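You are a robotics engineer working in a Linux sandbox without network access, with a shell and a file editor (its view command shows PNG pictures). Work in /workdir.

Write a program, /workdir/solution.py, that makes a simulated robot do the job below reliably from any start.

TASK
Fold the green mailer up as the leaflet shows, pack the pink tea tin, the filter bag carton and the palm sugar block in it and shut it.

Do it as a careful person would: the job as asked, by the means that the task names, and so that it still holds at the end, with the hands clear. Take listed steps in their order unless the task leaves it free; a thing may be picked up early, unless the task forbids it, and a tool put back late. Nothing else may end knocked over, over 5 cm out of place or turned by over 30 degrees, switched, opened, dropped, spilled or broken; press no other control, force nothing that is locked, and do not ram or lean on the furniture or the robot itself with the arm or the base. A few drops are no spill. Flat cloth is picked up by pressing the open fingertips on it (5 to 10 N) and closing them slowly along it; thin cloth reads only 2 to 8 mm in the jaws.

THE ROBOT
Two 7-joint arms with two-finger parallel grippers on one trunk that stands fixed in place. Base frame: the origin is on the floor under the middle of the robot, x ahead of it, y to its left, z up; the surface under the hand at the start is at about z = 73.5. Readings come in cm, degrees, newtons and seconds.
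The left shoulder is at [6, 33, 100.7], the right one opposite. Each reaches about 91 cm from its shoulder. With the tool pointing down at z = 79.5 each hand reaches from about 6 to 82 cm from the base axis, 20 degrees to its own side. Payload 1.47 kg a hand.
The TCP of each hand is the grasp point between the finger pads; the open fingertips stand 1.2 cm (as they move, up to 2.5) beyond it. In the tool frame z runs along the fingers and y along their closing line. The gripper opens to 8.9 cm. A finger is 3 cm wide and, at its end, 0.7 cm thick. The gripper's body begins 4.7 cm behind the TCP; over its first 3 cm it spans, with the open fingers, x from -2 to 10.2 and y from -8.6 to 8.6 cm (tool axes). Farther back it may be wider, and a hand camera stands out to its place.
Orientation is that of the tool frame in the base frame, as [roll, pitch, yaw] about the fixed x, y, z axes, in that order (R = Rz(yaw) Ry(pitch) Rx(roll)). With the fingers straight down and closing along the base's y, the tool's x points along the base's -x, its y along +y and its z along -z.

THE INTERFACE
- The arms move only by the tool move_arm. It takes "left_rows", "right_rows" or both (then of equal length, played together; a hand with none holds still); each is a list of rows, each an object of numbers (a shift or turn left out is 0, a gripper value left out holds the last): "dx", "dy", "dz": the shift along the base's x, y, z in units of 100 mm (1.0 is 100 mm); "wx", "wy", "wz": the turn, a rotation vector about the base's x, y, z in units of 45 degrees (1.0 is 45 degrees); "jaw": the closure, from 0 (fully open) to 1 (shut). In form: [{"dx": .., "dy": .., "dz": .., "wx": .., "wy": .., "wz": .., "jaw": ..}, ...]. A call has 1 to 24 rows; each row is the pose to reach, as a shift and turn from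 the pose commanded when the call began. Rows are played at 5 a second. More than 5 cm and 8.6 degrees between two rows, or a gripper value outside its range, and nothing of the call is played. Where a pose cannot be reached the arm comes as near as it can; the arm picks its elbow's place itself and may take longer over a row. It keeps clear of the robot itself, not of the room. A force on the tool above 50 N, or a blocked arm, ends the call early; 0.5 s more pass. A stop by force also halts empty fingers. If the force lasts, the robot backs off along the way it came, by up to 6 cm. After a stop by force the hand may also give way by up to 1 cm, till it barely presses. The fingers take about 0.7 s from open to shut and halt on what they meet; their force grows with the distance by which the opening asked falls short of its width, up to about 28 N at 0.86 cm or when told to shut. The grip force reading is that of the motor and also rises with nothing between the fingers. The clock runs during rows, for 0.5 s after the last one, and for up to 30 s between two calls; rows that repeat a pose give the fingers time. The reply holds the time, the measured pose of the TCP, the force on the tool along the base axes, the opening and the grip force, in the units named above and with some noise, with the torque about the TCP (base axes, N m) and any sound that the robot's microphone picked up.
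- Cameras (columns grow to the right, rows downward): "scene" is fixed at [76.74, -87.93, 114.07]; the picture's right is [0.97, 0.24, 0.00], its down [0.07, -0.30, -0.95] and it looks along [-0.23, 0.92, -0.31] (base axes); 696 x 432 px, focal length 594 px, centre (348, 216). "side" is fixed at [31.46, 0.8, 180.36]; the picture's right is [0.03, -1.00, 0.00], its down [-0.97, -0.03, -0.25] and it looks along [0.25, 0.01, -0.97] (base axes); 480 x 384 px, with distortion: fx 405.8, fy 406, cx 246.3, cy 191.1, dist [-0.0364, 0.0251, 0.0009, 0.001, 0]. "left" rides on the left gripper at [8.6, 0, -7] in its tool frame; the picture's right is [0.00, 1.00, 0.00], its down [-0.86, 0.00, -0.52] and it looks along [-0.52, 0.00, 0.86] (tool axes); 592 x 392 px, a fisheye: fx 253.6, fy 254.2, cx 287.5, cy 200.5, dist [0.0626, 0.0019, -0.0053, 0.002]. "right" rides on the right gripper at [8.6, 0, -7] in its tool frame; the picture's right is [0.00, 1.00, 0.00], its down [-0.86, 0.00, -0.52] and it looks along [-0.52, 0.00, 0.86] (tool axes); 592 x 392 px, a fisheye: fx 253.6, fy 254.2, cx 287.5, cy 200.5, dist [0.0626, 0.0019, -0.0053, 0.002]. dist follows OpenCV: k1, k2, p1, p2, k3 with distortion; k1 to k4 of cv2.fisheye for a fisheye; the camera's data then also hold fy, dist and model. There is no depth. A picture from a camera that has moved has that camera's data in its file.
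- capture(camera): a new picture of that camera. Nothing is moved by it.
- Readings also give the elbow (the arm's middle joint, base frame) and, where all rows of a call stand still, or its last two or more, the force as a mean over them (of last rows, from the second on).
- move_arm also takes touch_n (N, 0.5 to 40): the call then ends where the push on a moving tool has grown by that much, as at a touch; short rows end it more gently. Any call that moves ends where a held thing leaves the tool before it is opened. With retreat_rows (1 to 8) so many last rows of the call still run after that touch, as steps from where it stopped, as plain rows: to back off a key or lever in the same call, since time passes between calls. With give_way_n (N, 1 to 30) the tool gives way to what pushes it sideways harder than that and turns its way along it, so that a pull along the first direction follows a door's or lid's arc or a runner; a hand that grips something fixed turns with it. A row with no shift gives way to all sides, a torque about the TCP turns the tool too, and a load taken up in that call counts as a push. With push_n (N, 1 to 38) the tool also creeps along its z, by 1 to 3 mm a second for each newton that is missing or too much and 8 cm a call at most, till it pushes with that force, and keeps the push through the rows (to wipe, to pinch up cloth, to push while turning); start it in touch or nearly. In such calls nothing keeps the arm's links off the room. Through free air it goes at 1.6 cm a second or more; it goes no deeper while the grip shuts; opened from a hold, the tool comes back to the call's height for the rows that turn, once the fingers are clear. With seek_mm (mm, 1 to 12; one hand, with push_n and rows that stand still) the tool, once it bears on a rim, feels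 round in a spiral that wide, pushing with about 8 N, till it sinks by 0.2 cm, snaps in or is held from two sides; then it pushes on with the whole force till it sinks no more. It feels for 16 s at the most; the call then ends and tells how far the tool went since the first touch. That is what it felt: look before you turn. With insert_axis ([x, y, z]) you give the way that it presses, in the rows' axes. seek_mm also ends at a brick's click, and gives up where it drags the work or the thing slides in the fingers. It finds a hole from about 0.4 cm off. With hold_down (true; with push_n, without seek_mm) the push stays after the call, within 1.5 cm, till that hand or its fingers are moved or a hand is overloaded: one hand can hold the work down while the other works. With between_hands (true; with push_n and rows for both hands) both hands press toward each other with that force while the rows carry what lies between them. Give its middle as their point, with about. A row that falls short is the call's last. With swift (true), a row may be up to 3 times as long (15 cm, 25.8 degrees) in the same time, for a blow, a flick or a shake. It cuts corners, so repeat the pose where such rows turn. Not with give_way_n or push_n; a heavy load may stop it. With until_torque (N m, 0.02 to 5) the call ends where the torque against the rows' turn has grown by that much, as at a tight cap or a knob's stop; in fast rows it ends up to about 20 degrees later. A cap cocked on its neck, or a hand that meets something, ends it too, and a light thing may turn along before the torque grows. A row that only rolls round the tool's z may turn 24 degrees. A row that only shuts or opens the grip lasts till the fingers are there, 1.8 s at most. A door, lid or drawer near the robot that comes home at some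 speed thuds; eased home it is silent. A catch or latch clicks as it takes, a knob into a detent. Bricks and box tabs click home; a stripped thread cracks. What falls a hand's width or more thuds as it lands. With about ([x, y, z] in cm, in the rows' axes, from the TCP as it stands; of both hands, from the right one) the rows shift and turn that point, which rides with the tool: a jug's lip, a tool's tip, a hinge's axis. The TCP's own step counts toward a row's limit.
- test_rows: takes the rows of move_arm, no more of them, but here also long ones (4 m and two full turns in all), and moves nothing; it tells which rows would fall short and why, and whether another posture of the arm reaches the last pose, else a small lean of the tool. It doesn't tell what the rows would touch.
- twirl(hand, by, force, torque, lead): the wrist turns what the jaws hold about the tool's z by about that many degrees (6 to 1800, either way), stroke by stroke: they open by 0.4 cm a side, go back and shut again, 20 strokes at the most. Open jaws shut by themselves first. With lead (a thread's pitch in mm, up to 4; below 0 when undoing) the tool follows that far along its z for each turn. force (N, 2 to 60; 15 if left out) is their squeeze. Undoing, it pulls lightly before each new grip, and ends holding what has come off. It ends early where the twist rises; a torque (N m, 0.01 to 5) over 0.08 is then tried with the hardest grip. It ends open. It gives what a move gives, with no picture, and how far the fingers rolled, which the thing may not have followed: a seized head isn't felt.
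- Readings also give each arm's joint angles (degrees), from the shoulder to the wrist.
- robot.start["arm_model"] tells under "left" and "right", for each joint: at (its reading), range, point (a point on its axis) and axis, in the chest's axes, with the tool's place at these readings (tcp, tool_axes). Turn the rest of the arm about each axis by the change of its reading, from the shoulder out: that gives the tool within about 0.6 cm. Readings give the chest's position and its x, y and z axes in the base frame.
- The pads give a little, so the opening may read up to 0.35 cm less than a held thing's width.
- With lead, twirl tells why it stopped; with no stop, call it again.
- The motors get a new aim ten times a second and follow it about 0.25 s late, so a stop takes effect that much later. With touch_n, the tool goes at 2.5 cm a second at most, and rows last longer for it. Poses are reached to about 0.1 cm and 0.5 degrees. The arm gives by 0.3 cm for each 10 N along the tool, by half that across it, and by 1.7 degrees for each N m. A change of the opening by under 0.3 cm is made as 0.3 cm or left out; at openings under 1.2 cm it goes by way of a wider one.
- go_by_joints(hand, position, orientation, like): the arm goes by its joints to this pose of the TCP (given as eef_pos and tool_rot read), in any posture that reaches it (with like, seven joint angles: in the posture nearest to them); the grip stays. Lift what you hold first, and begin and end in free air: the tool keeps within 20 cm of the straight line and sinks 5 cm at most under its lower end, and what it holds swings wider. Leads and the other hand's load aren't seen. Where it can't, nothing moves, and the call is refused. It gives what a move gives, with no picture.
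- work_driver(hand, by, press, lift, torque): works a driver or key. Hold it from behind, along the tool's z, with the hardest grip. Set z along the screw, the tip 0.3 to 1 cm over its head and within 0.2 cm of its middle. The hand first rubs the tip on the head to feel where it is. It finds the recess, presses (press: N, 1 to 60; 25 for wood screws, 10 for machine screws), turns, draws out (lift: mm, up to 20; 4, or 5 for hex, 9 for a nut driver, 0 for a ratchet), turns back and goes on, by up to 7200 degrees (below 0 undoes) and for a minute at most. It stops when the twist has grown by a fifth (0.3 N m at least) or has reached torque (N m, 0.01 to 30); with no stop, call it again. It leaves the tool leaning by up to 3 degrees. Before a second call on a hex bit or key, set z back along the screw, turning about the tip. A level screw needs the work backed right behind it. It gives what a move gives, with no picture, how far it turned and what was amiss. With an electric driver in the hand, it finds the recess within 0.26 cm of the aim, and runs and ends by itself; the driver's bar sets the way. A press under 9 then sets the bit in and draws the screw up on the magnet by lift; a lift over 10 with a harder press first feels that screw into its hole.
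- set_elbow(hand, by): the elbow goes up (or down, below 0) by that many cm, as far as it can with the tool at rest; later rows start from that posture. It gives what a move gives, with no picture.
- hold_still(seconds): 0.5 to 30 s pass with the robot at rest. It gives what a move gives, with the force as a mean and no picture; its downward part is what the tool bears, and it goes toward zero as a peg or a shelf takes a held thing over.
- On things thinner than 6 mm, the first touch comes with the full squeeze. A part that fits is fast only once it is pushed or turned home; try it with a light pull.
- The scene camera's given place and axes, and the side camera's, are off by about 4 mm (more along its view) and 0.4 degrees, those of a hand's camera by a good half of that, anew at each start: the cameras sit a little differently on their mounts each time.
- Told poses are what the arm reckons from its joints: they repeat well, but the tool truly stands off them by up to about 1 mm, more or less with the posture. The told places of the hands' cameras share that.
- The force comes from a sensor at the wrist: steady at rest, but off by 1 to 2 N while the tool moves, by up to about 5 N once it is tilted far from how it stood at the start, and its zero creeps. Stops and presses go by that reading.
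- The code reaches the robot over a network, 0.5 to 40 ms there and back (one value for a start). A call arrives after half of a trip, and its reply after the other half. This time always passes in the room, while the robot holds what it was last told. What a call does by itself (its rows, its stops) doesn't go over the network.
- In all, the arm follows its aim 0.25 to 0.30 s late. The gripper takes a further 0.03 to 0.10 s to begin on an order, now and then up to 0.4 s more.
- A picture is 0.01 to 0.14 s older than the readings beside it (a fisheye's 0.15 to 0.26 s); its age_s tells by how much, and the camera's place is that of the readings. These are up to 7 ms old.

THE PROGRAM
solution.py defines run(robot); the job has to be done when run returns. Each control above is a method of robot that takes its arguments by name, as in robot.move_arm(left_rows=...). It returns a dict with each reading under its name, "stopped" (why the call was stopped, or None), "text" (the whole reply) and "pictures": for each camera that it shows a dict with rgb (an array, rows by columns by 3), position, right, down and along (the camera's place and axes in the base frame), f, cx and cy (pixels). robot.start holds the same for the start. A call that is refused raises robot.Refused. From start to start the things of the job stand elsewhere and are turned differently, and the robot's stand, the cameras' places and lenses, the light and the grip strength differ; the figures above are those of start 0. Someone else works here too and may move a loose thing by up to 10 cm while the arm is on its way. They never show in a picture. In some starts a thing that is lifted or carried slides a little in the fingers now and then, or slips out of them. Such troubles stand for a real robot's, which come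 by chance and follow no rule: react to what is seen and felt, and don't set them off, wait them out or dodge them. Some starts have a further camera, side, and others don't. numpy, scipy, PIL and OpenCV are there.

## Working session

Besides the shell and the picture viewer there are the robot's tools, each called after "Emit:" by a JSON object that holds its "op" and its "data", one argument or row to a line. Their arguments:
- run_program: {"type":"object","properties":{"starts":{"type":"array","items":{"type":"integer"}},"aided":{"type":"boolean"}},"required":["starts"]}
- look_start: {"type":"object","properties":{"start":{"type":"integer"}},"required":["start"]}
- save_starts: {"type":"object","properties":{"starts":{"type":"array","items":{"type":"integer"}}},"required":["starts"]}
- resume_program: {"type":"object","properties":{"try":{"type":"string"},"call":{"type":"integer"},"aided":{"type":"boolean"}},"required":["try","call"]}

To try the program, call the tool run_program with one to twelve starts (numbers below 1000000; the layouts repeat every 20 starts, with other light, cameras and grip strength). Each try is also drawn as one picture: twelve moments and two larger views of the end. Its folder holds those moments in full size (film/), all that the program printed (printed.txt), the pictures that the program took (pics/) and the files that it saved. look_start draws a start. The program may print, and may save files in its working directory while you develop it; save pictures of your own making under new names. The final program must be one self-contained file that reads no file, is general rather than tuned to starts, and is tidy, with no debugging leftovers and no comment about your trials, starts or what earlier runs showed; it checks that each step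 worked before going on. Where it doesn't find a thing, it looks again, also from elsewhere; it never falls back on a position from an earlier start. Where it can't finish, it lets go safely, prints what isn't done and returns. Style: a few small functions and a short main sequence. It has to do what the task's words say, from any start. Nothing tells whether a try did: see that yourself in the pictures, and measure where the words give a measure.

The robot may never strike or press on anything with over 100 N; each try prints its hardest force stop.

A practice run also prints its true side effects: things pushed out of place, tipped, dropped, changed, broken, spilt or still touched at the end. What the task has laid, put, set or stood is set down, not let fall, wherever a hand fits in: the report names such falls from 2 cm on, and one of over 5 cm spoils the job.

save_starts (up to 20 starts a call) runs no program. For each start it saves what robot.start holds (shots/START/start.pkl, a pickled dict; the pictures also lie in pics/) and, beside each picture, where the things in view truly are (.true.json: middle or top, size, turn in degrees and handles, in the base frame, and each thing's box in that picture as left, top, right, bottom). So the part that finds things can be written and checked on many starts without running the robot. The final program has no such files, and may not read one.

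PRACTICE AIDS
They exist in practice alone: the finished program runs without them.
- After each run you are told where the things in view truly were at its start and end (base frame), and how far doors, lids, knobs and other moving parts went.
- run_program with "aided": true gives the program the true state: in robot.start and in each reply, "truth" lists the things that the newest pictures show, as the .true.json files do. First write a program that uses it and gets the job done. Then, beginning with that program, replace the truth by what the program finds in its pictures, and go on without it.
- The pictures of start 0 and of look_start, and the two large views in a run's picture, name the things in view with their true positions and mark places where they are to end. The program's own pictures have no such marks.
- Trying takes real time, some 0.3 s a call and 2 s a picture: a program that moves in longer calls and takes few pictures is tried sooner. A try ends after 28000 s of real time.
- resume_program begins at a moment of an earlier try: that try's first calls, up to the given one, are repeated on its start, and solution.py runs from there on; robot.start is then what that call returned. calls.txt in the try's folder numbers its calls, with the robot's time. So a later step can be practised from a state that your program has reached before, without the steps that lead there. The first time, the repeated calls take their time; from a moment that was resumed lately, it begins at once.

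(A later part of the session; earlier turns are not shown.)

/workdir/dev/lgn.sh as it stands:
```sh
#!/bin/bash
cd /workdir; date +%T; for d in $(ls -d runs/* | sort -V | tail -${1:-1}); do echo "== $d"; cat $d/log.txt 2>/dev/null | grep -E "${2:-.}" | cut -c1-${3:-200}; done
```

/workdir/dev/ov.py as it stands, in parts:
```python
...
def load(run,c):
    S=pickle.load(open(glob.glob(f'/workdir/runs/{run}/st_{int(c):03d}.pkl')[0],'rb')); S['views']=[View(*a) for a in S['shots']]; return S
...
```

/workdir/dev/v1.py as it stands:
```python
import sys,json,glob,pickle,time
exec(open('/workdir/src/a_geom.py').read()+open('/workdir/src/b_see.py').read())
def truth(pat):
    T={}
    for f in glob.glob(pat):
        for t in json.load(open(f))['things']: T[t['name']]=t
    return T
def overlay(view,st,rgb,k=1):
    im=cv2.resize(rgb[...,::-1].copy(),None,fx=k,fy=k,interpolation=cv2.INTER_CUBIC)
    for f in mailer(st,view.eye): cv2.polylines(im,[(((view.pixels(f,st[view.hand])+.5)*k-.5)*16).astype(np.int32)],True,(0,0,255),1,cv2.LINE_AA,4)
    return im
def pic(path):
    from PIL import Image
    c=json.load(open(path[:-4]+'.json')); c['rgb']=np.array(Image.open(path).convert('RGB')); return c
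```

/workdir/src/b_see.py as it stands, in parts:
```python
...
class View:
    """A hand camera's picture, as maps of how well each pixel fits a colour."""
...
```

Emit:
{"op": "run_program", "data": {
  "starts": [40,41,42,44,45,46,47,48],
  "aided": true
}}

```text
start 40: the program ran to its end; ended at 695 s after 429 calls; force stops 1, the hardest at 50 N; side effects: none; picture: runs/065_start40/film.png
truly, at the start (base frame, cm): green mailer middle [50.1, 0.3, 73.6], turned 23.0 degrees; pink tea tin middle [73.7, -24.1, 75.4], turned 98.0 degrees; green mailer inside top [50.0, 0.7, 73.8], turned 23.0 degrees; filter bag carton middle [64.8, -24.8, 75.3], turned 89.0 degrees; palm sugar block middle [55.8, -25.4, 75.3], turned 97.0 degrees; green mailer back wall middle [46.6, 8.7, 73.6], turned to -0.0 degrees (shut 90.0, open 0.0); green mailer lid middle [43.1, 16.9, 73.6], turned to -0.0 degrees (shut 90.0, open 0.0); green mailer left back ear middle [35.9, 4.0, 73.6], turned to 0.0 degrees (shut 90.0, open 0.0); green mailer left lid wing middle [33.4, 12.8, 73.6], turned to 0.0 degrees (shut 90.0, open 0.0); green mailer right back ear middle [57.3, 13.1, 73.6], turned to 0.0 degrees (shut 90.0, open 0.0); green mailer right lid wing middle [52.8, 21.0, 73.6], turned to 0.0 degrees (shut 90.0, open 0.0); green mailer tuck flap middle [39.8, 24.7, 73.6], turned to -0.0 degrees (shut 90.0, open 0.0); green mailer left outer wall middle [38.6, -4.5, 73.6], turned to -0.0 degrees (shut 90.0, open 0.0); green mailer right outer wall middle [61.6, 5.2, 73.6], turned to -0.0 degrees (shut 90.0, open 0.0); green mailer left wall top middle [35.4, -5.9, 73.6], turned to -0.0 degrees (shut 90.0, open 0.0); green mailer right wall top middle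 [64.8, 6.6, 73.6], turned to 0.0 degrees (shut 90.0, open 0.0)
truly, at the end (base frame, cm): green mailer middle [48.7, 15.0, 73.6], turned -92.0 degrees; pink tea tin middle [51.7, 13.6, 74.8], turned -92.0 degrees; green mailer inside top [49.1, 15.0, 73.8], turned -92.0 degrees; filter bag carton middle [46.5, 13.6, 74.7], turned -92.0 degrees; palm sugar block middle [49.1, 20.8, 74.7], turned 176.0 degrees; green mailer right wall top middle [48.4, 6.0, 79.9], turned to 93.3 degrees (shut 90.0, open 0.0); green mailer left wall top middle [48.9, 24.0, 79.9], turned to 92.4 degrees (shut 90.0, open 0.0); green mailer right lid wing middle [48.5, 6.8, 77.4], turned to 90.1 degrees (shut 90.0, open 0.0); green mailer right outer wall middle [48.4, 5.6, 76.8], turned to 89.6 degrees (shut 90.0, open 0.0); green mailer right front ear middle [45.1, 6.1, 76.7], turned to 89.5 degrees (shut 90.0, open 0.0); green mailer right inner wall middle [48.4, 6.4, 76.8], turned to 86.1 degrees (shut 90.0, open 0.0); green mailer left lid wing middle [49.0, 23.1, 77.4], turned to 90.9 degrees (shut 90.0, open 0.0); green mailer left front ear middle [45.6, 24.1, 76.7], turned to 89.5 degrees (shut 90.0, open 0.0); green mailer left outer wall middle [48.9, 24.3, 76.8], turned to 89.6 degrees (shut 90.0, open 0.0); green mailer lid middle [48.7, 15.0, 79.7], turned to 91.3 degrees (shut 90.0, open 0.0); green mailer left inner wall middle [48.9, 23.6, 76.8], turned to 87.0 degrees (shut 90.0, open 0.0)
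truly, parts that move: green mailer back wall turns from 90 (shut) to 0 (open) degrees: -0 at the start, -0.1 to 153.6 on the way, 91 at the end; green mailer lid turns from 90 (shut) to 0 (open) degrees: -0 at the start, -26.1 to 91.3 on the way, 91.3 at the end; green mailer left back ear turns from 90 (shut) to 0 (open) degrees: 0 at the start, -48.6 to 154.7 on the way, 89.5 at the end; green mailer left lid wing turns from 90 (shut) to 0 (open) degrees: 0 at the start, 0 to 155.6 on the way, 90.9 at the end; green mailer right back ear turns from 90 (shut) to 0 (open) degrees: 0 at the start, -48.6 to 160.3 on the way, 89.5 at the end; green mailer right lid wing turns from 90 (shut) to 0 (open) degrees: 0 at the start, -1.7 to 154.7 on the way, 90.1 at the end; green mailer tuck flap turns from 90 (shut) to 0 (open) degrees: -0 at the start, -0 to 111.2 on the way, 88.2 at the end; green mailer left outer wall turns from 90 (shut) to 0 (open) degrees: -0 at the start, -0 to 90.4 on the way, 89.6 at the end

start 41: the program ran to its end; ended at 580 s after 363 calls; force stops 0; side effects: none; picture: runs/065_start41/film.png
truly, at the start (base frame, cm): green mailer middle [43.9, 12.2, 73.6], turned -126.0 degrees; pink tea tin middle [61.8, -27.3, 75.4], turned 61.0 degrees; green mailer inside top [44.2, 12.0, 73.8], turned -126.0 degrees; filter bag carton middle [54.2, -22.4, 75.3], turned 52.0 degrees; palm sugar block middle [46.6, -17.6, 75.3], turned 60.0 degrees; green mailer back wall middle [51.2, 6.9, 73.6], turned to -0.0 degrees (shut 90.0, open 0.0); green mailer front wall middle [36.6, 17.5, 73.6], turned to 0.0 degrees (shut 90.0, open 0.0); green mailer right outer wall middle [36.5, 2.1, 73.6], turned to -0.0 degrees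 (shut 90.0, open 0.0); green mailer right back ear middle [44.3, -2.4, 73.6], turned to 0.0 degrees (shut 90.0, open 0.0); green mailer left outer wall middle [51.2, 22.4, 73.6], turned to -0.0 degrees (shut 90.0, open 0.0); green mailer left back ear middle [57.9, 16.4, 73.6], turned to 0.0 degrees (shut 90.0, open 0.0); green mailer right wall top middle [34.5, -0.7, 73.6], turned to 0.0 degrees (shut 90.0, open 0.0); green mailer lid middle [58.4, 1.7, 73.6], turned to -0.0 degrees (shut 90.0, open 0.0); green mailer right front ear middle [29.8, 8.1, 73.6], turned to -0.0 degrees (shut 90.0, open 0.0); green mailer left front ear middle [43.5, 26.9, 73.6], turned to -0.0 degrees (shut 90.0, open 0.0); green mailer left wall top middle [53.2, 25.2, 73.6], turned to 0.0 degrees (shut 90.0, open 0.0)
truly, at the end (base frame, cm): green mailer middle [47.9, 18.0, 73.6], turned -91.0 degrees; pink tea tin middle [46.8, 3.0, 74.5], turned 90.0 degrees; green mailer inside top [48.3, 18.0, 73.8], turned -91.0 degrees; filter bag carton middle [54.1, -22.4, 75.3], turned 52.0 degrees; palm sugar block middle [48.2, 23.4, 74.7], turned 180.0 degrees; green mailer tuck flap middle [54.3, 18.0, 94.2], turned to 0.8 degrees (shut 90.0, open 0.0); green mailer right lid wing middle [54.0, 7.4, 85.8], turned to -1.4 degrees (shut 90.0, open 0.0); green mailer left lid wing middle [54.1, 28.5, 85.8], turned to 1.3 degrees (shut 90.0, open 0.0); green mailer lid middle [54.1, 18.0, 85.7], turned to -1.0 degrees (shut 90.0, open 0.0); green mailer right wall top middle [47.8, 9.0, 79.9], turned to 92.8 degrees (shut 90.0, open 0.0); green mailer left wall top middle [48.0, 27.1, 79.9], turned to 91.0 degrees (shut 90.0, open 0.0); green mailer right back ear middle [51.2, 9.0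, 76.7], turned to 89.5 degrees (shut 90.0, open 0.0); green mailer right outer wall middle [47.8, 8.7, 76.8], turned to 89.6 degrees (shut 90.0, open 0.0); green mailer right inner wall middle [47.9, 9.4, 76.8], turned to 86.6 degrees (shut 90.0, open 0.0); green mailer left outer wall middle [48.0, 27.4, 76.8], turned to 89.6 degrees (shut 90.0, open 0.0); green mailer left inner wall middle [48.0, 26.7, 76.8], turned to 88.3 degrees (shut 90.0, open 0.0)
truly, parts that move: green mailer back wall turns from 90 (shut) to 0 (open) degrees: -0 at the start, -0 to 152 on the way, 89.3 at the end; green mailer front wall turns from 90 (shut) to 0 (open) degrees: 0 at the start, 0 to 151 on the way, 90.2 at the end; green mailer right outer wall turns from 90 (shut) to 0 (open) degrees: -0 at the start, -0 to 90.4 on the way, 89.6 at the end; green mailer right back ear turns from 90 (shut) to 0 (open) degrees: 0 at the start, -42.4 to 159.9 on the way, 89.5 at the end; green mailer left outer wall turns from 90 (shut) to 0 (open) degrees: -0 at the start, -0.2 to 90.4 on the way, 89.6 at the end; green mailer left back ear turns from 90 (shut) to 0 (open) degrees: 0 at the start, -42.4 to 151.8 on the way, 89.5 at the end; green mailer right wall top turns from 90 (shut) to 0 (open) degrees: 0 at the start, 0 to 98 on the way, 92.8 at the end; green mailer lid turns from 90 (shut) to 0 (open) degrees: -0 at the start, -1.8 to 11.2 on the way, -1 at the end

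start 42: the program ran to its end; ended at 640 s after 382 calls; force stops 0; side effects: none; picture: runs/065_start42/film.png
truly, at the start (base frame, cm): green mailer middle [48.7, 16.5, 73.6], turned -83.0 degrees; pink tea tin middle [64.9, -24.9, 75.4], turned 68.0 degrees; green mailer inside top [49.1, 16.6, 73.8], turned -83.0 degrees; filter bag carton middle [56.8, -20.9, 75.3], turned 59.0 degrees; palm sugar block middle [48.8, -16.9, 75.3], turned 67.0 degrees; green mailer back wall middle [57.7, 17.6, 73.6], turned to -0.0 degrees (shut 90.0, open 0.0); green mailer lid middle [66.5, 18.7, 73.6], turned to -0.0 degrees (shut 90.0, open 0.0); green mailer right back ear middle [59.0, 6.1, 73.6], turned to 0.0 degrees (shut 90.0, open 0.0); green mailer left back ear middle [56.1, 29.2, 73.6], turned to 0.0 degrees (shut 90.0, open 0.0); green mailer right lid wing middle [67.9, 8.3, 73.6], turned to 0.0 degrees (shut 90.0, open 0.0); green mailer left lid wing middle [65.3, 29.2, 73.6], turned to 0.0 degrees (shut 90.0, open 0.0); green mailer tuck flap middle [75.0, 19.8, 73.6], turned to -0.0 degrees (shut 90.0, open 0.0); green mailer right outer wall middle [50.2, 4.1, 73.6], turned to -0.0 degrees (shut 90.0, open 0.0); order board middle [56.8, -20.9, 73.9], turned 64.0 degrees; green mailer left outer wall middle [47.2, 28.9, 73.6], turned to -0.0 degrees (shut 90.0, open 0.0); green mailer right wall top middle [50.7, 0.7, 73.6], turned to 0.0 degrees (shut 90.0, open 0.0)
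truly, at the end (base frame, cm): green mailer middle [47.9, 18.6, 73.6], turned -91.0 degrees; pink tea tin middle [50.8, 17.2, 74.8], turned 89.0 degrees; green mailer inside top [48.3, 18.6, 73.8], turned -91.0 degrees; filter bag carton middle [45.6, 17.4, 74.7], turned 89.0 degrees; palm sugar block middle [48.3, 24.3, 74.7], turned 179.0 degrees; green mailer right wall top middle [47.7, 9.6, 79.9], turned to 93.5 degrees (shut 90.0, open 0.0); green mailer left wall top middle [48.1, 27.6, 79.9], turned to 93.4 degrees (shut 90.0, open 0.0); green mailer right lid wing middle [47.9, 10.3, 77.4], turned to 89.0 degrees (shut 90.0, open 0.0); green mailer right outer wall middle [47.7, 9.2, 76.8], turned to 89.6 degrees (shut 90.0, open 0.0); green mailer right front ear middle [44.5, 9.7, 76.7], turned to 89.5 degrees (shut 90.0, open 0.0); green mailer right inner wall middle [47.7, 10.0, 76.8], turned to 85.8 degrees (shut 90.0, open 0.0); green mailer left lid wing middle [48.2, 26.8, 77.4], turned to 90.7 degrees (shut 90.0, open 0.0); green mailer left outer wall middle [48.2, 27.9, 76.8], turned to 89.6 degrees (shut 90.0, open 0.0); green mailer left front ear middle [44.9, 27.7, 76.7], turned to 89.5 degrees (shut 90.0, open 0.0); green mailer left inner wall middle [48.1, 27.2, 76.8], turned to 85.9 degrees (shut 90.0, open 0.0); green mailer lid middle [48.0, 18.6, 79.7], turned to 91.5 degrees (shut 90.0, open 0.0)
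truly, parts that move: green mailer back wall turns from 90 (shut) to 0 (open) degrees: -0 at the start, -0 to 153 on the way, 90.7 at the end; green mailer lid turns from 90 (shut) to 0 (open) degrees: -0 at the start, -25.8 to 91.5 on the way, 91.5 at the end; green mailer right back ear turns from 90 (shut) to 0 (open) degrees: 0 at the start, -46.1 to 160 on the way, 89.5 at the end; green mailer left back ear turns from 90 (shut) to 0 (open) degrees: 0 at the start, -46.1 to 154.5 on the way, 89.5 at the end; green mailer right lid wing turns from 90 (shut) to 0 (open) degrees: 0 at the start, -1.7 to 148.7 on the way, 89 at the end; green mailer left lid wing turns from 90 (shut) to 0 (open) degrees: 0 at the start, 0 to 155.1 on the way, 90.7 at the end; green mailer tuck flap turns from 90 (shut) to 0 (open) degrees: -0 at the start, -0 to 109.2 on the way, 88.1 at the end; green mailer right outer wall turns from 90 (shut) to 0 (open) degrees: -0 at the start, -0 to 90.4 on the way, 89.6 at the end

start 44: the program ran to its end; ended at 692 s after 416 calls; force stops 0; side effects: none; picture: runs/065_start44/film.png
truly, at the start (base frame, cm): green mailer middle [42.5, 24.2, 73.6], turned -121.0 degrees; pink tea tin middle [34.9, -12.1, 75.4], turned -83.0 degrees; green mailer inside top [42.8, 24.0, 73.8], turned -121.0 degrees; filter bag carton middle [43.9, -11.7, 75.3], turned -92.0 degrees; palm sugar block middle [52.9, -11.3, 75.3], turned -84.0 degrees; order board middle [43.9, -11.7, 73.9], turned -87.0 degrees; green mailer front wall middle [34.8, 28.9, 73.6], turned to 0.0 degrees (shut 90.0, open 0.0); green mailer left outer wall middle [48.9, 35.0, 73.6], turned to -0.0 degrees (shut 90.0, open 0.0); green mailer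 left front ear middle [40.8, 38.8, 73.6], turned to -0.0 degrees (shut 90.0, open 0.0); green mailer back wall middle [50.2, 19.6, 73.6], turned to -0.0 degrees (shut 90.0, open 0.0); green mailer left wall top middle [50.7, 37.9, 73.6], turned to 0.0 degrees (shut 90.0, open 0.0); green mailer left back ear middle [56.1, 29.6, 73.6], turned to 0.0 degrees (shut 90.0, open 0.0); green mailer right outer wall middle [36.0, 13.5, 73.6], turned to -0.0 degrees (shut 90.0, open 0.0); green mailer right front ear middle [28.8, 18.9, 73.6], turned to -0.0 degrees (shut 90.0, open 0.0); green mailer left inner wall middle [52.5, 40.9, 73.6], turned to 0.0 degrees (shut 90.0, open 0.0); green mailer right back ear middle [44.1, 9.7, 73.6], turned to 0.0 degrees (shut 90.0, open 0.0)
truly, at the end (base frame, cm): green mailer middle [48.0, 19.7, 73.6], turned -91.0 degrees; pink tea tin middle [50.9, 18.5, 74.8], turned 89.0 degrees; green mailer inside top [48.4, 19.7, 73.8], turned -91.0 degrees; filter bag carton middle [45.7, 18.4, 74.7], turned -90.0 degrees; palm sugar block middle [48.4, 25.6, 74.7], turned -3.0 degrees; green mailer right wall top middle [47.9, 10.7, 79.9], turned to 91.1 degrees (shut 90.0, open 0.0); green mailer left wall top middle [48.2, 28.7, 80.0], turned to 88.6 degrees (shut 90.0, open 0.0); green mailer right lid wing middle [48.0, 11.5, 77.4], turned to 89.0 degrees (shut 90.0, open 0.0); green mailer right outer wall middle [47.9, 10.3, 76.8], turned to 89.6 degrees (shut 90.0, open 0.0); green mailer right front ear middle [44.6, 10.7, 76.7], turned to 89.5 degrees (shut 90.0, open 0.0); green mailer right inner wall middle [47.9, 11.1, 76.8], turned to 88.3 degrees (shut 90.0, open 0.0); green mailer left lid wing middle [48.3, 27.9,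 77.4], turned to 89.1 degrees (shut 90.0, open 0.0); green mailer left outer wall middle [48.2, 29.0, 76.8], turned to 89.6 degrees (shut 90.0, open 0.0); green mailer left front ear middle [44.9, 28.8, 76.7], turned to 89.5 degrees (shut 90.0, open 0.0); green mailer left inner wall middle [48.2, 28.3, 76.9], turned to 90.7 degrees (shut 90.0, open 0.0); green mailer lid middle [48.1, 19.7, 79.7], turned to 91.4 degrees (shut 90.0, open 0.0)
truly, parts that move: green mailer front wall turns from 90 (shut) to 0 (open) degrees: 0 at the start, 0 to 152.1 on the way, 89.5 at the end; green mailer left outer wall turns from 90 (shut) to 0 (open) degrees: -0 at the start, -0.3 to 90.4 on the way, 89.6 at the end; green mailer left front ear turns from 90 (shut) to 0 (open) degrees: -0 at the start, -48.6 to 152.1 on the way, 89.5 at the end; green mailer back wall turns from 90 (shut) to 0 (open) degrees: -0 at the start, -0 to 150.1 on the way, 90.9 at the end; green mailer left wall top turns from 90 (shut) to 0 (open) degrees: 0 at the start, -0.5 to 92 on the way, 88.6 at the end; green mailer left back ear turns from 90 (shut) to 0 (open) degrees: 0 at the start, -35 to 151.9 on the way, 89.5 at the end; green mailer right outer wall turns from 90 (shut) to 0 (open) degrees: -0 at the start, -0 to 90.4 on the way, 89.6 at the end; green mailer right front ear turns from 90 (shut) to 0 (open) degrees: -0 at the start, -48.6 to 150.4 on the way, 89.5 at the end

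start 45: the program ran to its end; ended at 624 s after 379 calls; force stops 0; side effects: none; picture: runs/065_start45/film.png
truly, at the start (base frame, cm): green mailer middle [47.3, 8.8, 73.6], turned -111.0 degrees; pink tea tin middle [69.1, -17.5, 75.4], turned 171.0 degrees; green mailer inside top [47.7, 8.6, 73.8], turned -111.0 degrees; filter bag carton middle [67.1, -26.3, 75.3], turned 162.0 degrees; palm sugar block middle [65.2, -35.0, 75.3], turned 170.0 degrees; green mailer front wall middle [38.9, 12.0, 73.6], turned to 0.0 degrees (shut 90.0, open 0.0); green mailer back wall middle [55.8, 5.5, 73.6], turned to -0.0 degrees (shut 90.0, open 0.0); green mailer right outer wall middle [42.8, -2.9, 73.6], turned to -0.0 degrees (shut 90.0, open 0.0); green mailer right front ear middle [34.8, 1.1, 73.6], turned to -0.0 degrees (shut 90.0, open 0.0); green mailer left outer wall middle [51.8, 20.4, 73.6], turned to -0.0 degrees (shut 90.0, open 0.0); green mailer right back ear middle [51.5, -5.3, 73.6], turned to 0.0 degrees (shut 90.0, open 0.0); green mailer right wall top middle [41.6, -6.2, 73.6], turned to 0.0 degrees (shut 90.0, open 0.0); green mailer left front ear middle [43.1, 22.8, 73.6], turned to -0.0 degrees (shut 90.0, open 0.0); green mailer left back ear middle [59.8, 16.4, 73.6], turned to 0.0 degrees (shut 90.0, open 0.0); green mailer left wall top middle [53.0, 23.7, 73.6], turned to 0.0 degrees (shut 90.0, open 0.0); green mailer right inner wall middle [40.4, -9.4, 73.6], turned to 0.0 degrees (shut 90.0, open 0.0)
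truly, at the end (base frame, cm): green mailer middle [48.4, 15.9, 73.6], turned -91.0 degrees; pink tea tin middle [51.2, 14.7, 74.8], turned -91.0 degrees; green mailer inside top [48.8, 15.9, 73.8], turned -91.0 degrees; filter bag carton middle [46.1, 14.7, 74.7], turned -91.0 degrees; palm sugar block middle [48.7, 21.9, 74.7], turned -3.0 degrees; green mailer right wall top middle [48.2, 6.9, 79.9], turned to 91.3 degrees (shut 90.0, open 0.0); green mailer left wall top middle [48.5, 24.9, 79.9], turned to 90.5 degrees (shut 90.0, open 0.0); green mailer right lid wing middle [48.3, 7.8, 77.4], turned to 90.8 degrees (shut 90.0, open 0.0); green mailer right outer wall middle [48.2, 6.6, 76.8], turned to 89.6 degrees (shut 90.0, open 0.0); green mailer right front ear middle [44.9, 7.0, 76.7], turned to 89.5 degrees (shut 90.0, open 0.0); green mailer right inner wall middle [48.2, 7.3, 76.8], turned to 88.0 degrees (shut 90.0, open 0.0); green mailer left lid wing middle [48.6, 24.2, 77.4], turned to 89.1 degrees (shut 90.0, open 0.0); green mailer left front ear middle [45.2, 25.0, 76.7], turned to 89.5 degrees (shut 90.0, open 0.0); green mailer lid middle [48.4, 15.9, 79.7], turned to 91.3 degrees (shut 90.0, open 0.0); green mailer left outer wall middle [48.5, 25.3, 76.8], turned to 89.6 degrees (shut 90.0, open 0.0); green mailer left inner wall middle [48.5, 24.6, 76.8], turned to 88.9 degrees (shut 90.0, open 0.0)
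truly, parts that move: green mailer front wall turns from 90 (shut) to 0 (open) degrees: 0 at the start, 0 to 151.7 on the way, 89.4 at the end; green mailer back wall turns from 90 (shut) to 0 (open) degrees: -0 at the start, -0.1 to 153.7 on the way, 91 at the end; green mailer right outer wall turns from 90 (shut) to 0 (open) degrees: -0 at the start, -0 to 90.4 on the way, 89.6 at the end; green mailer right front ear turns from 90 (shut) to 0 (open) degrees: -0 at the start, -47.2 to 152.2 on the way, 89.5 at the end; green mailer left outer wall turns from 90 (shut) to 0 (open) degrees: -0 at the start, -0.5 to 90.4 on the way, 89.6 at the end; green mailer right back ear turns from 90 (shut) to 0 (open) degrees: 0 at the start, -48.8 to 160.5 on the way, 89.5 at the end; green mailer right wall top turns from 90 (shut) to 0 (open) degrees: 0 at the start, -0.1 to 98.7 on the way, 91.3 at the end; green mailer left front ear turns from 90 (shut) to 0 (open) degrees: -0 at the start, -47.2 to 150.5 on the way, 89.5 at the end

start 46: the program ran to its end; ended at 618 s after 365 calls; force stops 0; side effects: none; picture: runs/065_start46/film.png
truly, at the start (base frame, cm): green mailer middle [64.3, 13.6, 73.6], turned 10.0 degrees; pink tea tin middle [67.3, -7.5, 75.4], turned 124.0 degrees; green mailer inside top [64.2, 14.0, 73.8], turned 10.0 degrees; filter bag carton middle [59.5, -12.0, 75.3], turned 115.0 degrees; palm sugar block middle [51.7, -16.5, 75.3], turned 123.0 degrees; green mailer left back ear middle [51.3, 20.4, 73.6], turned to 0.0 degrees (shut 90.0, open 0.0); green mailer left inner wall middle [45.2, 10.2, 73.6], turned to 0.0 degrees (shut 90.0, open 0.0); green mailer left wall top middle [48.6, 10.8, 73.6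], turned to 0.0 degrees (shut 90.0, open 0.0); green mailer left outer wall middle [52.0, 11.4, 73.6], turned to -0.0 degrees (shut 90.0, open 0.0); green mailer left lid wing middle [50.8, 29.5, 73.6], turned to 0.0 degrees (shut 90.0, open 0.0); order board middle [59.5, -12.0, 73.9], turned 120.0 degrees; green mailer back wall middle [62.7, 22.6, 73.6], turned to -0.0 degrees (shut 90.0, open 0.0); green mailer left front ear middle [54.5, 2.8, 73.6], turned to -0.0 degrees (shut 90.0, open 0.0); green mailer lid middle [61.1, 31.3, 73.6], turned to -0.0 degrees (shut 90.0, open 0.0); green mailer tuck flap middle [59.6, 39.7, 73.6], turned to -0.0 degrees (shut 90.0, open 0.0); green mailer front wall middle [65.9, 4.8, 73.6], turned to 0.0 degrees (shut 90.0, open 0.0)
truly, at the end (base frame, cm): green mailer middle [51.2, 16.9, 73.6], turned -91.0 degrees; pink tea tin middle [54.1, 15.6, 74.8], turned -91.0 degrees; green mailer inside top [51.6, 16.9, 73.8], turned -91.0 degrees; filter bag carton middle [48.6, 15.7, 74.7], turned -90.0 degrees; palm sugar block middle [51.8, 22.8, 74.7], turned 177.0 degrees; green mailer right wall top middle [51.1, 7.9, 80.0], turned to 86.0 degrees (shut 90.0, open 0.0); green mailer left wall top middle [51.3, 25.9, 80.0], turned to 89.0 degrees (shut 90.0, open 0.0); green mailer right lid wing middle [51.1, 8.7, 77.4], turned to 90.6 degrees (shut 90.0, open 0.0); green mailer right outer wall middle [51.1, 7.6, 76.8], turned to 89.6 degrees (shut 90.0, open 0.0); green mailer right front ear middle [47.8, 8.0, 76.7], turned to 89.5 degrees (shut 90.0, open 0.0); green mailer right inner wall middle [51.1, 8.3, 76.9], turned to 93.3 degrees (shut 90.0, open 0.0); green mailer left lid wing middle [51.4, 25.1, 77.4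], turned to 89.6 degrees (shut 90.0, open 0.0); green mailer left front ear middle [48.0, 26.0, 76.7], turned to 89.5 degrees (shut 90.0, open 0.0); green mailer left outer wall middle [51.3, 26.3, 76.8], turned to 89.6 degrees (shut 90.0, open 0.0); green mailer left inner wall middle [51.3, 25.6, 76.9], turned to 90.3 degrees (shut 90.0, open 0.0); green mailer lid middle [51.2, 16.9, 79.8], turned to 90.7 degrees (shut 90.0, open 0.0)
truly, parts that move: green mailer left back ear turns from 90 (shut) to 0 (open) degrees: 0 at the start, -39.4 to 154.9 on the way, 89.5 at the end; green mailer left inner wall turns from 90 (shut) to 0 (open) degrees: 0 at the start, 0 to 110.6 on the way, 90.3 at the end; green mailer left wall top turns from 90 (shut) to 0 (open) degrees: 0 at the start, -0.6 to 90.4 on the way, 89 at the end; green mailer left outer wall turns from 90 (shut) to 0 (open) degrees: -0 at the start, -0.2 to 90.4 on the way, 89.6 at the end; green mailer left lid wing turns from 90 (shut) to 0 (open) degrees: 0 at the start, 0 to 153.5 on the way, 89.6 at the end; green mailer back wall turns from 90 (shut) to 0 (open) degrees: -0 at the start, -0 to 151.2 on the way, 90.9 at the end; green mailer left front ear turns from 90 (shut) to 0 (open) degrees: -0 at the start, -41.7 to 152.1 on the way, 89.5 at the end; green mailer lid turns from 90 (shut) to 0 (open) degrees: -0 at the start, -24.6 to 90.8 on the way, 90.7 at the end

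start 47: the program ran to its end; ended at 817 s after 523 calls; force stops 0; side effects: none; picture: runs/065_start47/film.png
truly, at the start (base frame, cm): green mailer middle [44.1, 19.6, 73.6], turned -127.0 degrees; pink tea tin middle [43.1, -18.3, 75.4], turned -80.0 degrees; green mailer inside top [44.4, 19.4, 73.8], turned -127.0 degrees; filter bag carton middle [52.1, -17.4, 75.3], turned -89.0 degrees; palm sugar block middle [61.0, -16.5, 75.3], turned -81.0 degrees; order board middle [52.1, -17.4, 73.9], turned -84.0 degrees; green mailer back wall middle [51.3, 14.1, 73.6], turned to -0.0 degrees (shut 90.0, open 0.0); green mailer right outer wall middle [36.5, 9.7, 73.6], turned to -0.0 degrees (shut 90.0, open 0.0); green mailer right back ear middle [44.1, 5.0, 73.6], turned to 0.0 degrees (shut 90.0, open 0.0); green mailer front wall middle [36.9, 25.1, 73.6], turned to 0.0 degrees (shut 90.0, open 0.0); green mailer right wall top middle [34.4, 6.9, 73.6], turned to 0.0 degrees (shut 90.0, open 0.0); green mailer right lid wing middle [52.0, 0.3, 73.6], turned to 0.0 degrees (shut 90.0, open 0.0); green mailer right front ear middle [29.9, 15.8, 73.6], turned to -0.0 degrees (shut 90.0, open 0.0); green mailer right inner wall middle [32.3, 4.2, 73.6], turned to 0.0 degrees (shut 90.0, open 0.0); green mailer lid middle [58.3, 8.7, 73.6], turned to -0.0 degrees (shut 90.0, open 0.0); green mailer left outer wall middle [51.7, 29.5, 73.6], turned to -0.0 degrees (shut 90.0, open 0.0)
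truly, at the end (base frame, cm): green mailer middle [48.6, 19.1, 73.6], turned -91.0 degrees; pink tea tin middle [51.6, 17.8, 74.8], turned 90.0 degrees; green mailer inside top [49.0, 19.1, 73.8], turned -91.0 degrees; filter bag carton middle [46.1, 17.8, 74.7], turned 90.0 degrees; palm sugar block middle [49.0, 25.4, 74.7], turned 0.0 degrees; green mailer right wall top middle [48.5, 10.1, 79.9], turned to 93.1 degrees (shut 90.0, open 0.0); green mailer left wall top middle [48.7, 28.2, 79.9], turned to 93.2 degrees (shut 90.0, open 0.0); green mailer right lid wing middle [48.1, 10.9, 78.7], turned to 88.8 degrees (shut 90.0, open 0.0); green mailer left lid wing middle [48.4, 27.4, 78.7], turned to 88.8 degrees (shut 90.0, open 0.0); green mailer lid middle [48.7, 19.1, 81.0], turned to 78.2 degrees (shut 90.0, open 0.0); green mailer right outer wall middle [48.5, 9.8, 76.8], turned to 89.6 degrees (shut 90.0, open 0.0); green mailer right front ear middle [45.2, 10.2, 76.7], turned to 89.5 degrees (shut 90.0, open 0.0); green mailer right inner wall middle [48.5, 10.5, 76.8], turned to 86.2 degrees (shut 90.0, open 0.0); green mailer right back ear middle [51.7, 10.1, 76.6], turned to 89.5 degrees (shut 90.0, open 0.0); green mailer tuck flap middle [43.1, 19.2, 79.3], turned to 99.4 degrees (shut 90.0, open 0.0); green mailer left outer wall middle [48.7, 28.5, 76.8], turned to 89.6 degrees (shut 90.0, open 0.0)
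truly, parts that move: green mailer back wall turns from 90 (shut) to 0 (open) degrees: -0 at the start, -0 to 153 on the way, 91.1 at the end; green mailer right outer wall turns from 90 (shut) to 0 (open) degrees: -0 at the start, -0 to 90.4 on the way, 89.6 at the end; green mailer right back ear turns from 90 (shut) to 0 (open) degrees: 0 at the start, -46.4 to 157.8 on the way, 89.5 at the end; green mailer front wall turns from 90 (shut) to 0 (open) degrees: 0 at the start, 0 to 154.3 on the way, 89.7 at the end; green mailer right wall top turns from 90 (shut) to 0 (open) degrees: 0 at the start, 0 to 98.2 on the way, 93.1 at the end; green mailer right lid wing turns from 90 (shut) to 0 (open) degrees: 0 at the start, -1.7 to 150.4 on the way, 88.8 at the end; green mailer right front ear turns from 90 (shut) to 0 (open) degrees: -0 at the start, -56.1 to 152.1 on the way, 89.5 at the end; green mailer right inner wall turns from 90 (shut) to 0 (open) degrees: 0 at the start, 0 to 109.6 on the way, 86.2 at the end

start 48: the program ran to its end; ended at 579 s after 350 calls; force stops 0; side effects: none; picture: runs/065_start48/film.png
truly, at the start (base frame, cm): green mailer middle [57.3, 7.3, 73.6], turned 7.0 degrees; pink tea tin middle [66.8, -26.2, 75.4], turned 89.0 degrees; green mailer inside top [57.3, 7.7, 73.8], turned 7.0 degrees; filter bag carton middle [57.8, -25.4, 75.3], turned 80.0 degrees; palm sugar block middle [48.8, -24.6, 75.3], turned 88.0 degrees; green mailer left outer wall middle [44.9, 5.9, 73.6], turned to -0.0 degrees (shut 90.0, open 0.0); green mailer left wall top middle [41.5, 5.5, 73.6], turned to 0.0 degrees (shut 90.0, open 0.0); green mailer left back ear middle [44.8, 14.8, 73.6], turned to 0.0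 degrees (shut 90.0, open 0.0); green mailer left inner wall middle [38.0, 5.1, 73.6], turned to 0.0 degrees (shut 90.0, open 0.0); green mailer left front ear middle [46.8, -2.9, 73.6], turned to -0.0 degrees (shut 90.0, open 0.0); green mailer back wall middle [56.3, 16.3, 73.6], turned to -0.0 degrees (shut 90.0, open 0.0); green mailer front wall middle [58.4, -1.6, 73.6], turned to 0.0 degrees (shut 90.0, open 0.0); green mailer left lid wing middle [44.8, 24.0, 73.6], turned to 0.0 degrees (shut 90.0, open 0.0); green mailer lid middle [55.2, 25.1, 73.6], turned to -0.0 degrees (shut 90.0, open 0.0); green mailer right outer wall middle [69.7, 8.8, 73.6], turned to -0.0 degrees (shut 90.0, open 0.0); green mailer right back ear middle [67.8, 17.5, 73.6], turned to 0.0 degrees (shut 90.0, open 0.0)
truly, at the end (base frame, cm): green mailer middle [47.6, 15.7, 73.6], turned -91.0 degrees; pink tea tin middle [50.5, 14.2, 74.8], turned -91.0 degrees; green mailer inside top [48.0, 15.7, 73.8], turned -91.0 degrees; filter bag carton middle [45.2, 14.4, 74.7], turned -90.0 degrees; palm sugar block middle [48.2, 21.5, 74.7], turned 175.0 degrees; green mailer right wall top middle [47.4, 6.7, 79.9], turned to 93.0 degrees (shut 90.0, open 0.0); green mailer left wall top middle [47.8, 24.7, 79.9], turned to 93.0 degrees (shut 90.0, open 0.0); green mailer right lid wing middle [47.5, 7.4, 77.4], turned to 89.2 degrees (shut 90.0, open 0.0); green mailer right outer wall middle [47.4, 6.3, 76.8], turned to 89.6 degrees (shut 90.0, open 0.0); green mailer right front ear middle [44.1, 6.7, 76.7], turned to 89.5 degrees (shut 90.0, open 0.0); green mailer right inner wall middle [47.4, 7.0, 76.8], turned to 86.4 degrees (shut 90.0, open 0.0); green mailer left lid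 wing middle [47.9, 23.9, 77.4], turned to 89.9 degrees (shut 90.0, open 0.0); green mailer left front ear middle [44.5, 24.7, 76.7], turned to 89.5 degrees (shut 90.0, open 0.0); green mailer left outer wall middle [47.8, 25.0, 76.8], turned to 89.6 degrees (shut 90.0, open 0.0); green mailer lid middle [47.7, 15.7, 79.8], turned to 91.0 degrees (shut 90.0, open 0.0); green mailer left inner wall middle [47.8, 24.3, 76.8], turned to 86.3 degrees (shut 90.0, open 0.0)
truly, parts that move: green mailer left outer wall turns from 90 (shut) to 0 (open) degrees: -0 at the start, -0.1 to 90.4 on the way, 89.6 at the end; green mailer left wall top turns from 90 (shut) to 0 (open) degrees: 0 at the start, -0.6 to 93.6 on the way, 93 at the end; green mailer left back ear turns from 90 (shut) to 0 (open) degrees: 0 at the start, -40.5 to 152 on the way, 89.5 at the end; green mailer left inner wall turns from 90 (shut) to 0 (open) degrees: 0 at the start, 0 to 109.6 on the way, 86.3 at the end; green mailer left front ear turns from 90 (shut) to 0 (open) degrees: -0 at the start, -53.7 to 151.2 on the way, 89.5 at the end; green mailer back wall turns from 90 (shut) to 0 (open) degrees: -0 at the start, -0 to 151.5 on the way, 90.8 at the end; green mailer front wall turns from 90 (shut) to 0 (open) degrees: 0 at the start, 0 to 153.6 on the way, 89.6 at the end; green mailer left lid wing turns from 90 (shut) to 0 (open) degrees: 0 at the start, 0 to 153.9 on the way, 89.9 at the end
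```

```bash
cd /workdir; dev/lgn.sh 8 "TROUBLE|CRASH|False|  ! " 190 | grep -v "heard: click"; grep -A40 "step pack palm" runs/065_start41/log.txt | cut -c1-150 | grep -v "  ! "
```

```text
18:53:14
== runs/065_start40
   TROUBLE 79 stopped in row 18 (left hand): the force on the tool passed its limit at 50 N (the readings are < raise_front:706
   TROUBLE 275 the pink tea tin has been moved < pick:918 pack:983
== runs/065_start41
   TROUBLE 233 the pink tea tin has been moved < pick:918 pack:983
   ! 262 move_arm heard: thud
   ! 262 move_arm stopped in row 4 (right hand): the held thing left the tool; the commanded pose is now the measured one
   TROUBLE 263 the pink tea tin has slipped from the fingers < check_grip:931 put:960 pack:985
   TROUBLE 294 the pink tea tin has been moved < pick:918 pack:983
   TROUBLE 325 the pink tea tin has been moved < pick:918 pack:983
   TROUBLE 356 the pink tea tin has been moved < pick:918 pack:983
step pack pink tea tin False #363
== runs/065_start42
   TROUBLE 265 the filter bag carton has been moved < pick:918 pack:983
== runs/065_start44
   TROUBLE 242 the pink tea tin has been moved < pick:918 pack:983
   TROUBLE 299 the filter bag carton has been moved < pick:918 pack:983
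== runs/065_start45
== runs/065_start46
== runs/065_start47
   TROUBLE 206 the palm sugar block has been moved < pick:918 pack:983
   TROUBLE 393 the lid is not shut < shut:1061
   TROUBLE 424 the lid is not shut < shut:1061
   TROUBLE 455 the lid is not shut < shut:1061
   TROUBLE 486 the lid is not shut < shut:1061
   TROUBLE 517 the lid is not shut < shut:1061
step shut  False #523
== runs/065_start48
step pack palm sugar block True #220
#225 395s stand_by [48.3,18.0,-90.1] q0.92 err[0.00,0.43 0.9]
#228 good pink t 0.86,0.86 -0.1,-0.1,-0.2,-0.1 ([61.7, -27.2, 75.4], 0)
#231 good pink t 0.81,0.64 -0.0,0.1,-0.1,-0.1 ([61.7, -27.2, 75.4], 0)
#233 good pink t 0.76,0.57 none ([61.7, -27.2, 75.4], 0)
   TROUBLE 233 the pink tea tin has been moved < pick:918 pack:983
pack: the pink tea tin has been moved
#236 410s stop L[-16.99,-2.02,24.00] F[0.2,-0.1,0.2] R[45.34,13.80,5.76] F[0.0,0.0,-0.1]
#242 420s overview [48.0,18.0,-90.7] q0.95 err[-0.02,0.14 0.3]
#246 428s stand_by [48.3,18.1,-90.3] q0.92 err[-0.09,0.41 0.7]
#249 good pink t 0.86,0.87 0.0,-0.1,0.1,-0.1 ([61.7, -27.2, 75.4], 0)
#252 good pink t 0.81,0.70 0.1,0.1,-0.7,-0.2 ([61.7, -27.2, 75.4], 0)
#254 good pink t 0.77,0.65 0.1,0.1,-0.1,-0.1 ([61.7, -27.2, 75.4], 0)
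#261 453s confirm [48.1,18.1,-89.8] q0.92 err[-0.10,0.18 1.2]
   TROUBLE 263 the pink tea tin has slipped from the fingers < check_grip:931 put:960 pack:985
pack: the pink tea tin has slipped from the fingers
#266 457s stop L[-17.06,-1.70,23.90] F[0.1,-0.0,0.4] R[1.27,0.31,7.99] F[0.5,0.2,-0.2]
#272 466s overview [48.2,18.1,-90.0] q0.96 err[-0.08,0.33 1.0]
#276 473s stand_by [48.3,18.0,-90.1] q0.92 err[-0.03,0.45 0.9]
#280 475s look_in_box [48.3,18.1,-90.2] q0.91 err[-0.13,0.39 0.8]
#280 good pink t 0.05,0.36 none ([46.8, 3.0, 74.5], 0)
#283 476s look_in_box [48.0,18.1,-89.9] q0.93 err[-0.11,0.14 1.1]
#283 good pink t 0.01,0.26 none ([46.8, 3.0, 74.5], 0)
#286 478s look_in_box [48.2,17.9,-90.0] q0.92 err[0.11,0.33 1.0]
#286 good pink t 0.10,0.36 none ([46.8, 3.0, 74.5], 0)
#289 good pink t 0.27,0.32 none ([46.8, 3.0, 74.5], 0)
#291 good pink t 0.77,0.85 0.2,-0.3,0.3,0.8 ([46.8, 3.0, 74.5], 0)
#294 good pink t 0.63,0.64 none ([46.8, 3.0, 74.5], 0)
   TROUBLE 294 the pink tea tin has been moved < pick:918 pack:983
pack: the pink tea tin has been moved
#297 495s stop L[-17.12,-1.80,24.13] F[0.3,0.1,0.4] R[15.19,3.80,13.73] F[0.2,0.1,0.1]
#303 505s overview [47.8,18.0,-90.4] q0.92 err[-0.03,-0.12 0.6]
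#307 512s stand_by [48.3,18.1,-90.2] q0.86 err[-0.07,0.36 0.8]
#311 515s look_in_box [48.3,18.1,-90.2] q0.92 err[-0.07,0.39 0.8]
#311 good pink t 0.05,0.36 none ([46.8, 3.0, 74.5], 0)
#314 516s look_in_box [48.0,18.2,-89.9] q0.91 err[-0.20,0.12 1.1]
#314 good pink t 0.01,0.26 none ([46.8, 3.0, 74.5], 0)
#317 518s look_in_box [48.1,18.1,-89.9] q0.94 err[-0.09,0.22 1.1]
#317 good pink t 0.11,0.35 none ([46.8, 3.0, 74.5], 0)
```

```bash
cd /workdir; grep -B3 -A10 "TROUBLE 79" runs/065_start40/log.txt | cut -c1-150; grep -A22 "step close_side right" runs/065_start47/log.txt | cut -c1-130 | grep -v "  ! "; grep -h "good" runs/065*/log.txt | grep none | grep -v "0\.[0-3].,"| cut -c1-100; cat dev/ov.py | head -30
```

```text
#63 97s stand_by [52.0,8.8,1.1] q0.99 err[0.17,0.03 0.1] front=-0/0.1
#67 102s confirm [52.0,8.8,1.0] q0.95 err[0.17,0.03 -0.0]
#78 119s check_fold [52.1,9.2,1.3] q0.81 err[0.07,0.23 0.3] front=35/33.0
   TROUBLE 79 stopped in row 18 (left hand): the force on the tool passed its limit at 50 N (the readings are < raise_front:706
raise_front: a move fell short: stopped in row 18 (left hand): the force on the tool passed its limit at 50 N (the readings are from after the stop); 
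#82 124s stop L[-2.21,2.43,0.92] F[-0.9,-1.8,1.5] R[-2.07,-3.19,3.15] F[-0.5,-0.8,3.2]
#88 132s overview [52.0,13.5,-0.0] q0.79 err[0.17,0.01 -0.0]
#92 136s stand_by [51.9,13.5,-0.1] q0.98 err[0.15,0.01 -0.1] front=77/73.4
#96 142s confirm [52.0,13.5,0.0] q0.95 err[0.18,0.01 0.0]
#103 158s check_fold [52.0,13.5,0.6] q0.95 err[-0.03,-0.10 -0.4] front=92/88.7
step raise_front  True #103
#107 163s overview [52.1,13.6,0.6] q0.97 err[0.12,0.01 -0.4] front=94/88.7
#111 167s confirm [52.4,13.7,1.1] q0.78 err[0.40,0.12 0.1]
#119 186s stand_by [51.7,10.1,0.5] q0.98 err[0.18,-0.04 0.5] back=-0/-0.0
step close_side right True #195
#200 357s stand_by [48.5,18.4,-90.5] q0.79 err[-0.00,0.56 0.5]
#203 good palm s 0.89,0.83 -0.0,-0.1,-0.7,-0.0 ([61.0, -16.5, 75.3], 0)
#206 good palm s 0.72,0.65 none ([61.0, -16.5, 75.3], 0)
   TROUBLE 206 the palm sugar block has been moved < pick:918 pack:983
pack: the palm sugar block has been moved
#209 371s stop L[-16.89,-2.03,24.02] F[-0.2,-0.5,0.0] R[39.80,13.57,13.89] F[-0.5,0.1,0.2]
#215 380s overview [48.1,18.5,-90.7] q0.93 err[-0.07,0.24 0.3]
#219 388s stand_by [48.3,18.4,-90.3] q0.91 err[-0.02,0.43 0.7]
#222 good palm s 0.90,0.83 0.0,0.0,-0.7,-0.0 ([61.0, -16.5, 75.3], 0)
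#225 good palm s 0.73,0.84 0.0,-0.2,-3.3,0.1 ([61.0, -16.5, 75.3], 0)
#227 good palm s 0.83,0.90 0.1,-0.0,-1.7,-0.1 ([61.0, -16.5, 75.3], 0)
#234 413s confirm [48.1,18.4,-89.8] q0.91 err[0.04,0.20 1.2]
#237 416s confirm [48.0,18.5,-90.1] q0.73 err[-0.06,0.09 0.9]
#249 432s look_in_box [48.3,18.6,-90.3] q0.90 err[-0.05,0.44 0.7]
#249 good palm s 0.88,0.82 0.1,0.1,0.1,-0.0 ([48.3, 24.6, 74.7], 0)
step pack palm sugar block True #249
#254 436s stand_by [48.3,18.6,-90.2] q0.91 err[0.00,0.42 0.8]
#257 good pink t 0.84,0.86 0.0,-0.1,1.7,-0.1 ([42.1, -18.3, 75.4], 0)
#260 good pink t 0.81,0.63 0.2,-0.0,1.1,-0.2 ([42.1, -18.3, 75.4], 0)
#262 good pink t 0.71,0.71 0.4,-0.1,0.2,-0.1 ([42.1, -18.3, 75.4], 0)
#270 460s confirm [48.0,18.6,-89.8] q0.89 err[0.01,0.12 1.2]
#273 463s confirm [48.0,18.6,-90.4] q0.84 err[0.02,0.13 0.6]
#275 good pink t 0.79,0.60 none ([73.7, -24.1, 75.4], 0)
#233 good pink t 0.76,0.57 none ([61.7, -27.2, 75.4], 0)
#294 good pink t 0.63,0.64 none ([46.8, 3.0, 74.5], 0)
#320 good pink t 0.42,0.31 none ([46.8, 3.0, 74.5], 0)
#325 good pink t 0.67,0.60 none ([46.8, 3.0, 74.5], 0)
#351 good pink t 0.42,0.31 none ([46.8, 3.0, 74.5], 0)
#356 good pink t 0.64,0.64 none ([46.8, 3.0, 74.5], 0)
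#265 good filter 0.48,0.42 none ([51.3, -18.1, 75.3], 0)
#242 good pink t 0.78,0.62 none ([35.0, -12.1, 75.4], 0)
#299 good filter 0.57,0.33 none ([50.0, -9.2, 75.3], 0)
#206 good palm s 0.72,0.65 none ([61.0, -16.5, 75.3], 0)
"""python3 dev/ov.py RUN CALL [RUN CALL ..] : overlay the saved state of a locate on its pictures -> /tmp/m.png"""
exec(open('/workdir/dev/v1.py').read())
import os
def load(run,c):
    S=pickle.load(open(glob.glob(f'/workdir/runs/{run}/st_{int(c):03d}.pkl')[0],'rb')); S['views']=[View(*a) for a in S['shots']]; return S
def drawn(S,st):
    row=[]
    for v,a in zip(S['views'],S['shots']):
        im=overlay(v,st,a[1]['rgb']); im[np.isnan(v.card)]//=2; im[np.isnan(v.card),0]+=60
        dr=[v.pixels(f,st[v.hand]) for f in mailer(st,v.eye)]
        idx,n,w,off=outline_edges(v.card,dr,3)
        for p,o in zip(np.vstack(dr)[idx],off): cv2.circle(im,tuple(int(round(x)) for x in p),2,(0,255,255) if abs(o)<2.5 else (255,0,255),-1)
        row.append(im)
    return np.hstack(row+[np.zeros_like(row[0])]*(2-len(row)))
if __name__=='__main__':
    a=sys.argv[1:]; out=[]
    for d,c in zip(a[::2],a[1::2]): S=load(d,c); out.append(drawn(S,S['seen']))
    cv2.imwrite('/tmp/m.png',np.vstack(out))
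```

```bash
cd /workdir; cat > dev/v8.py <<'E'
"""python3 dev/v8.py RUN:CALL .. : picture taken at that call, with white map"""
import sys,re
exec(open('/workdir/dev/v1.py').read())
def picture_of(d,c):
    caps=[int(l.split()[0]) for l in open(f'/workdir/runs/{d}/calls.txt') if 'capture' in l]
    fs=sorted(glob.glob(f'/workdir/runs/{d}/pics/*.png'),key=lambda f:int(f.split('/')[-1].split('_')[0]))
    fs=[f for f in fs if not f.split('/')[-1].startswith('000')]
    assert len(fs)==len(caps),(len(fs),len(caps))
    return fs[caps.index(c)]
if __name__=='__main__':
  rows=[]
  for a in sys.argv[1:]:
    d,c=a.split(':'); p=pic(picture_of(d,int(c))); S=pickle.load(open(sorted(glob.glob(f'/workdir/runs/{d}/st_*.pkl'))[-1],'rb')); V=View('right',p,S['greys']['right'],[])
    g=np.dstack([np.uint8(np.nan_to_num((V.white+2)/3).clip(0,1)*255)]*3)
    rows.append(np.vstack([p['rgb'][20:330,130:450],g[20:330,130:450]]))
  cv2.imwrite('/tmp/m.png',np.hstack(rows)[...,::-1])
E
python3 dev/v8.py 065_start47:206 065_start41:233 065_start41:294 065_start44:242 065_start40:275
```

```text
(no output)
```

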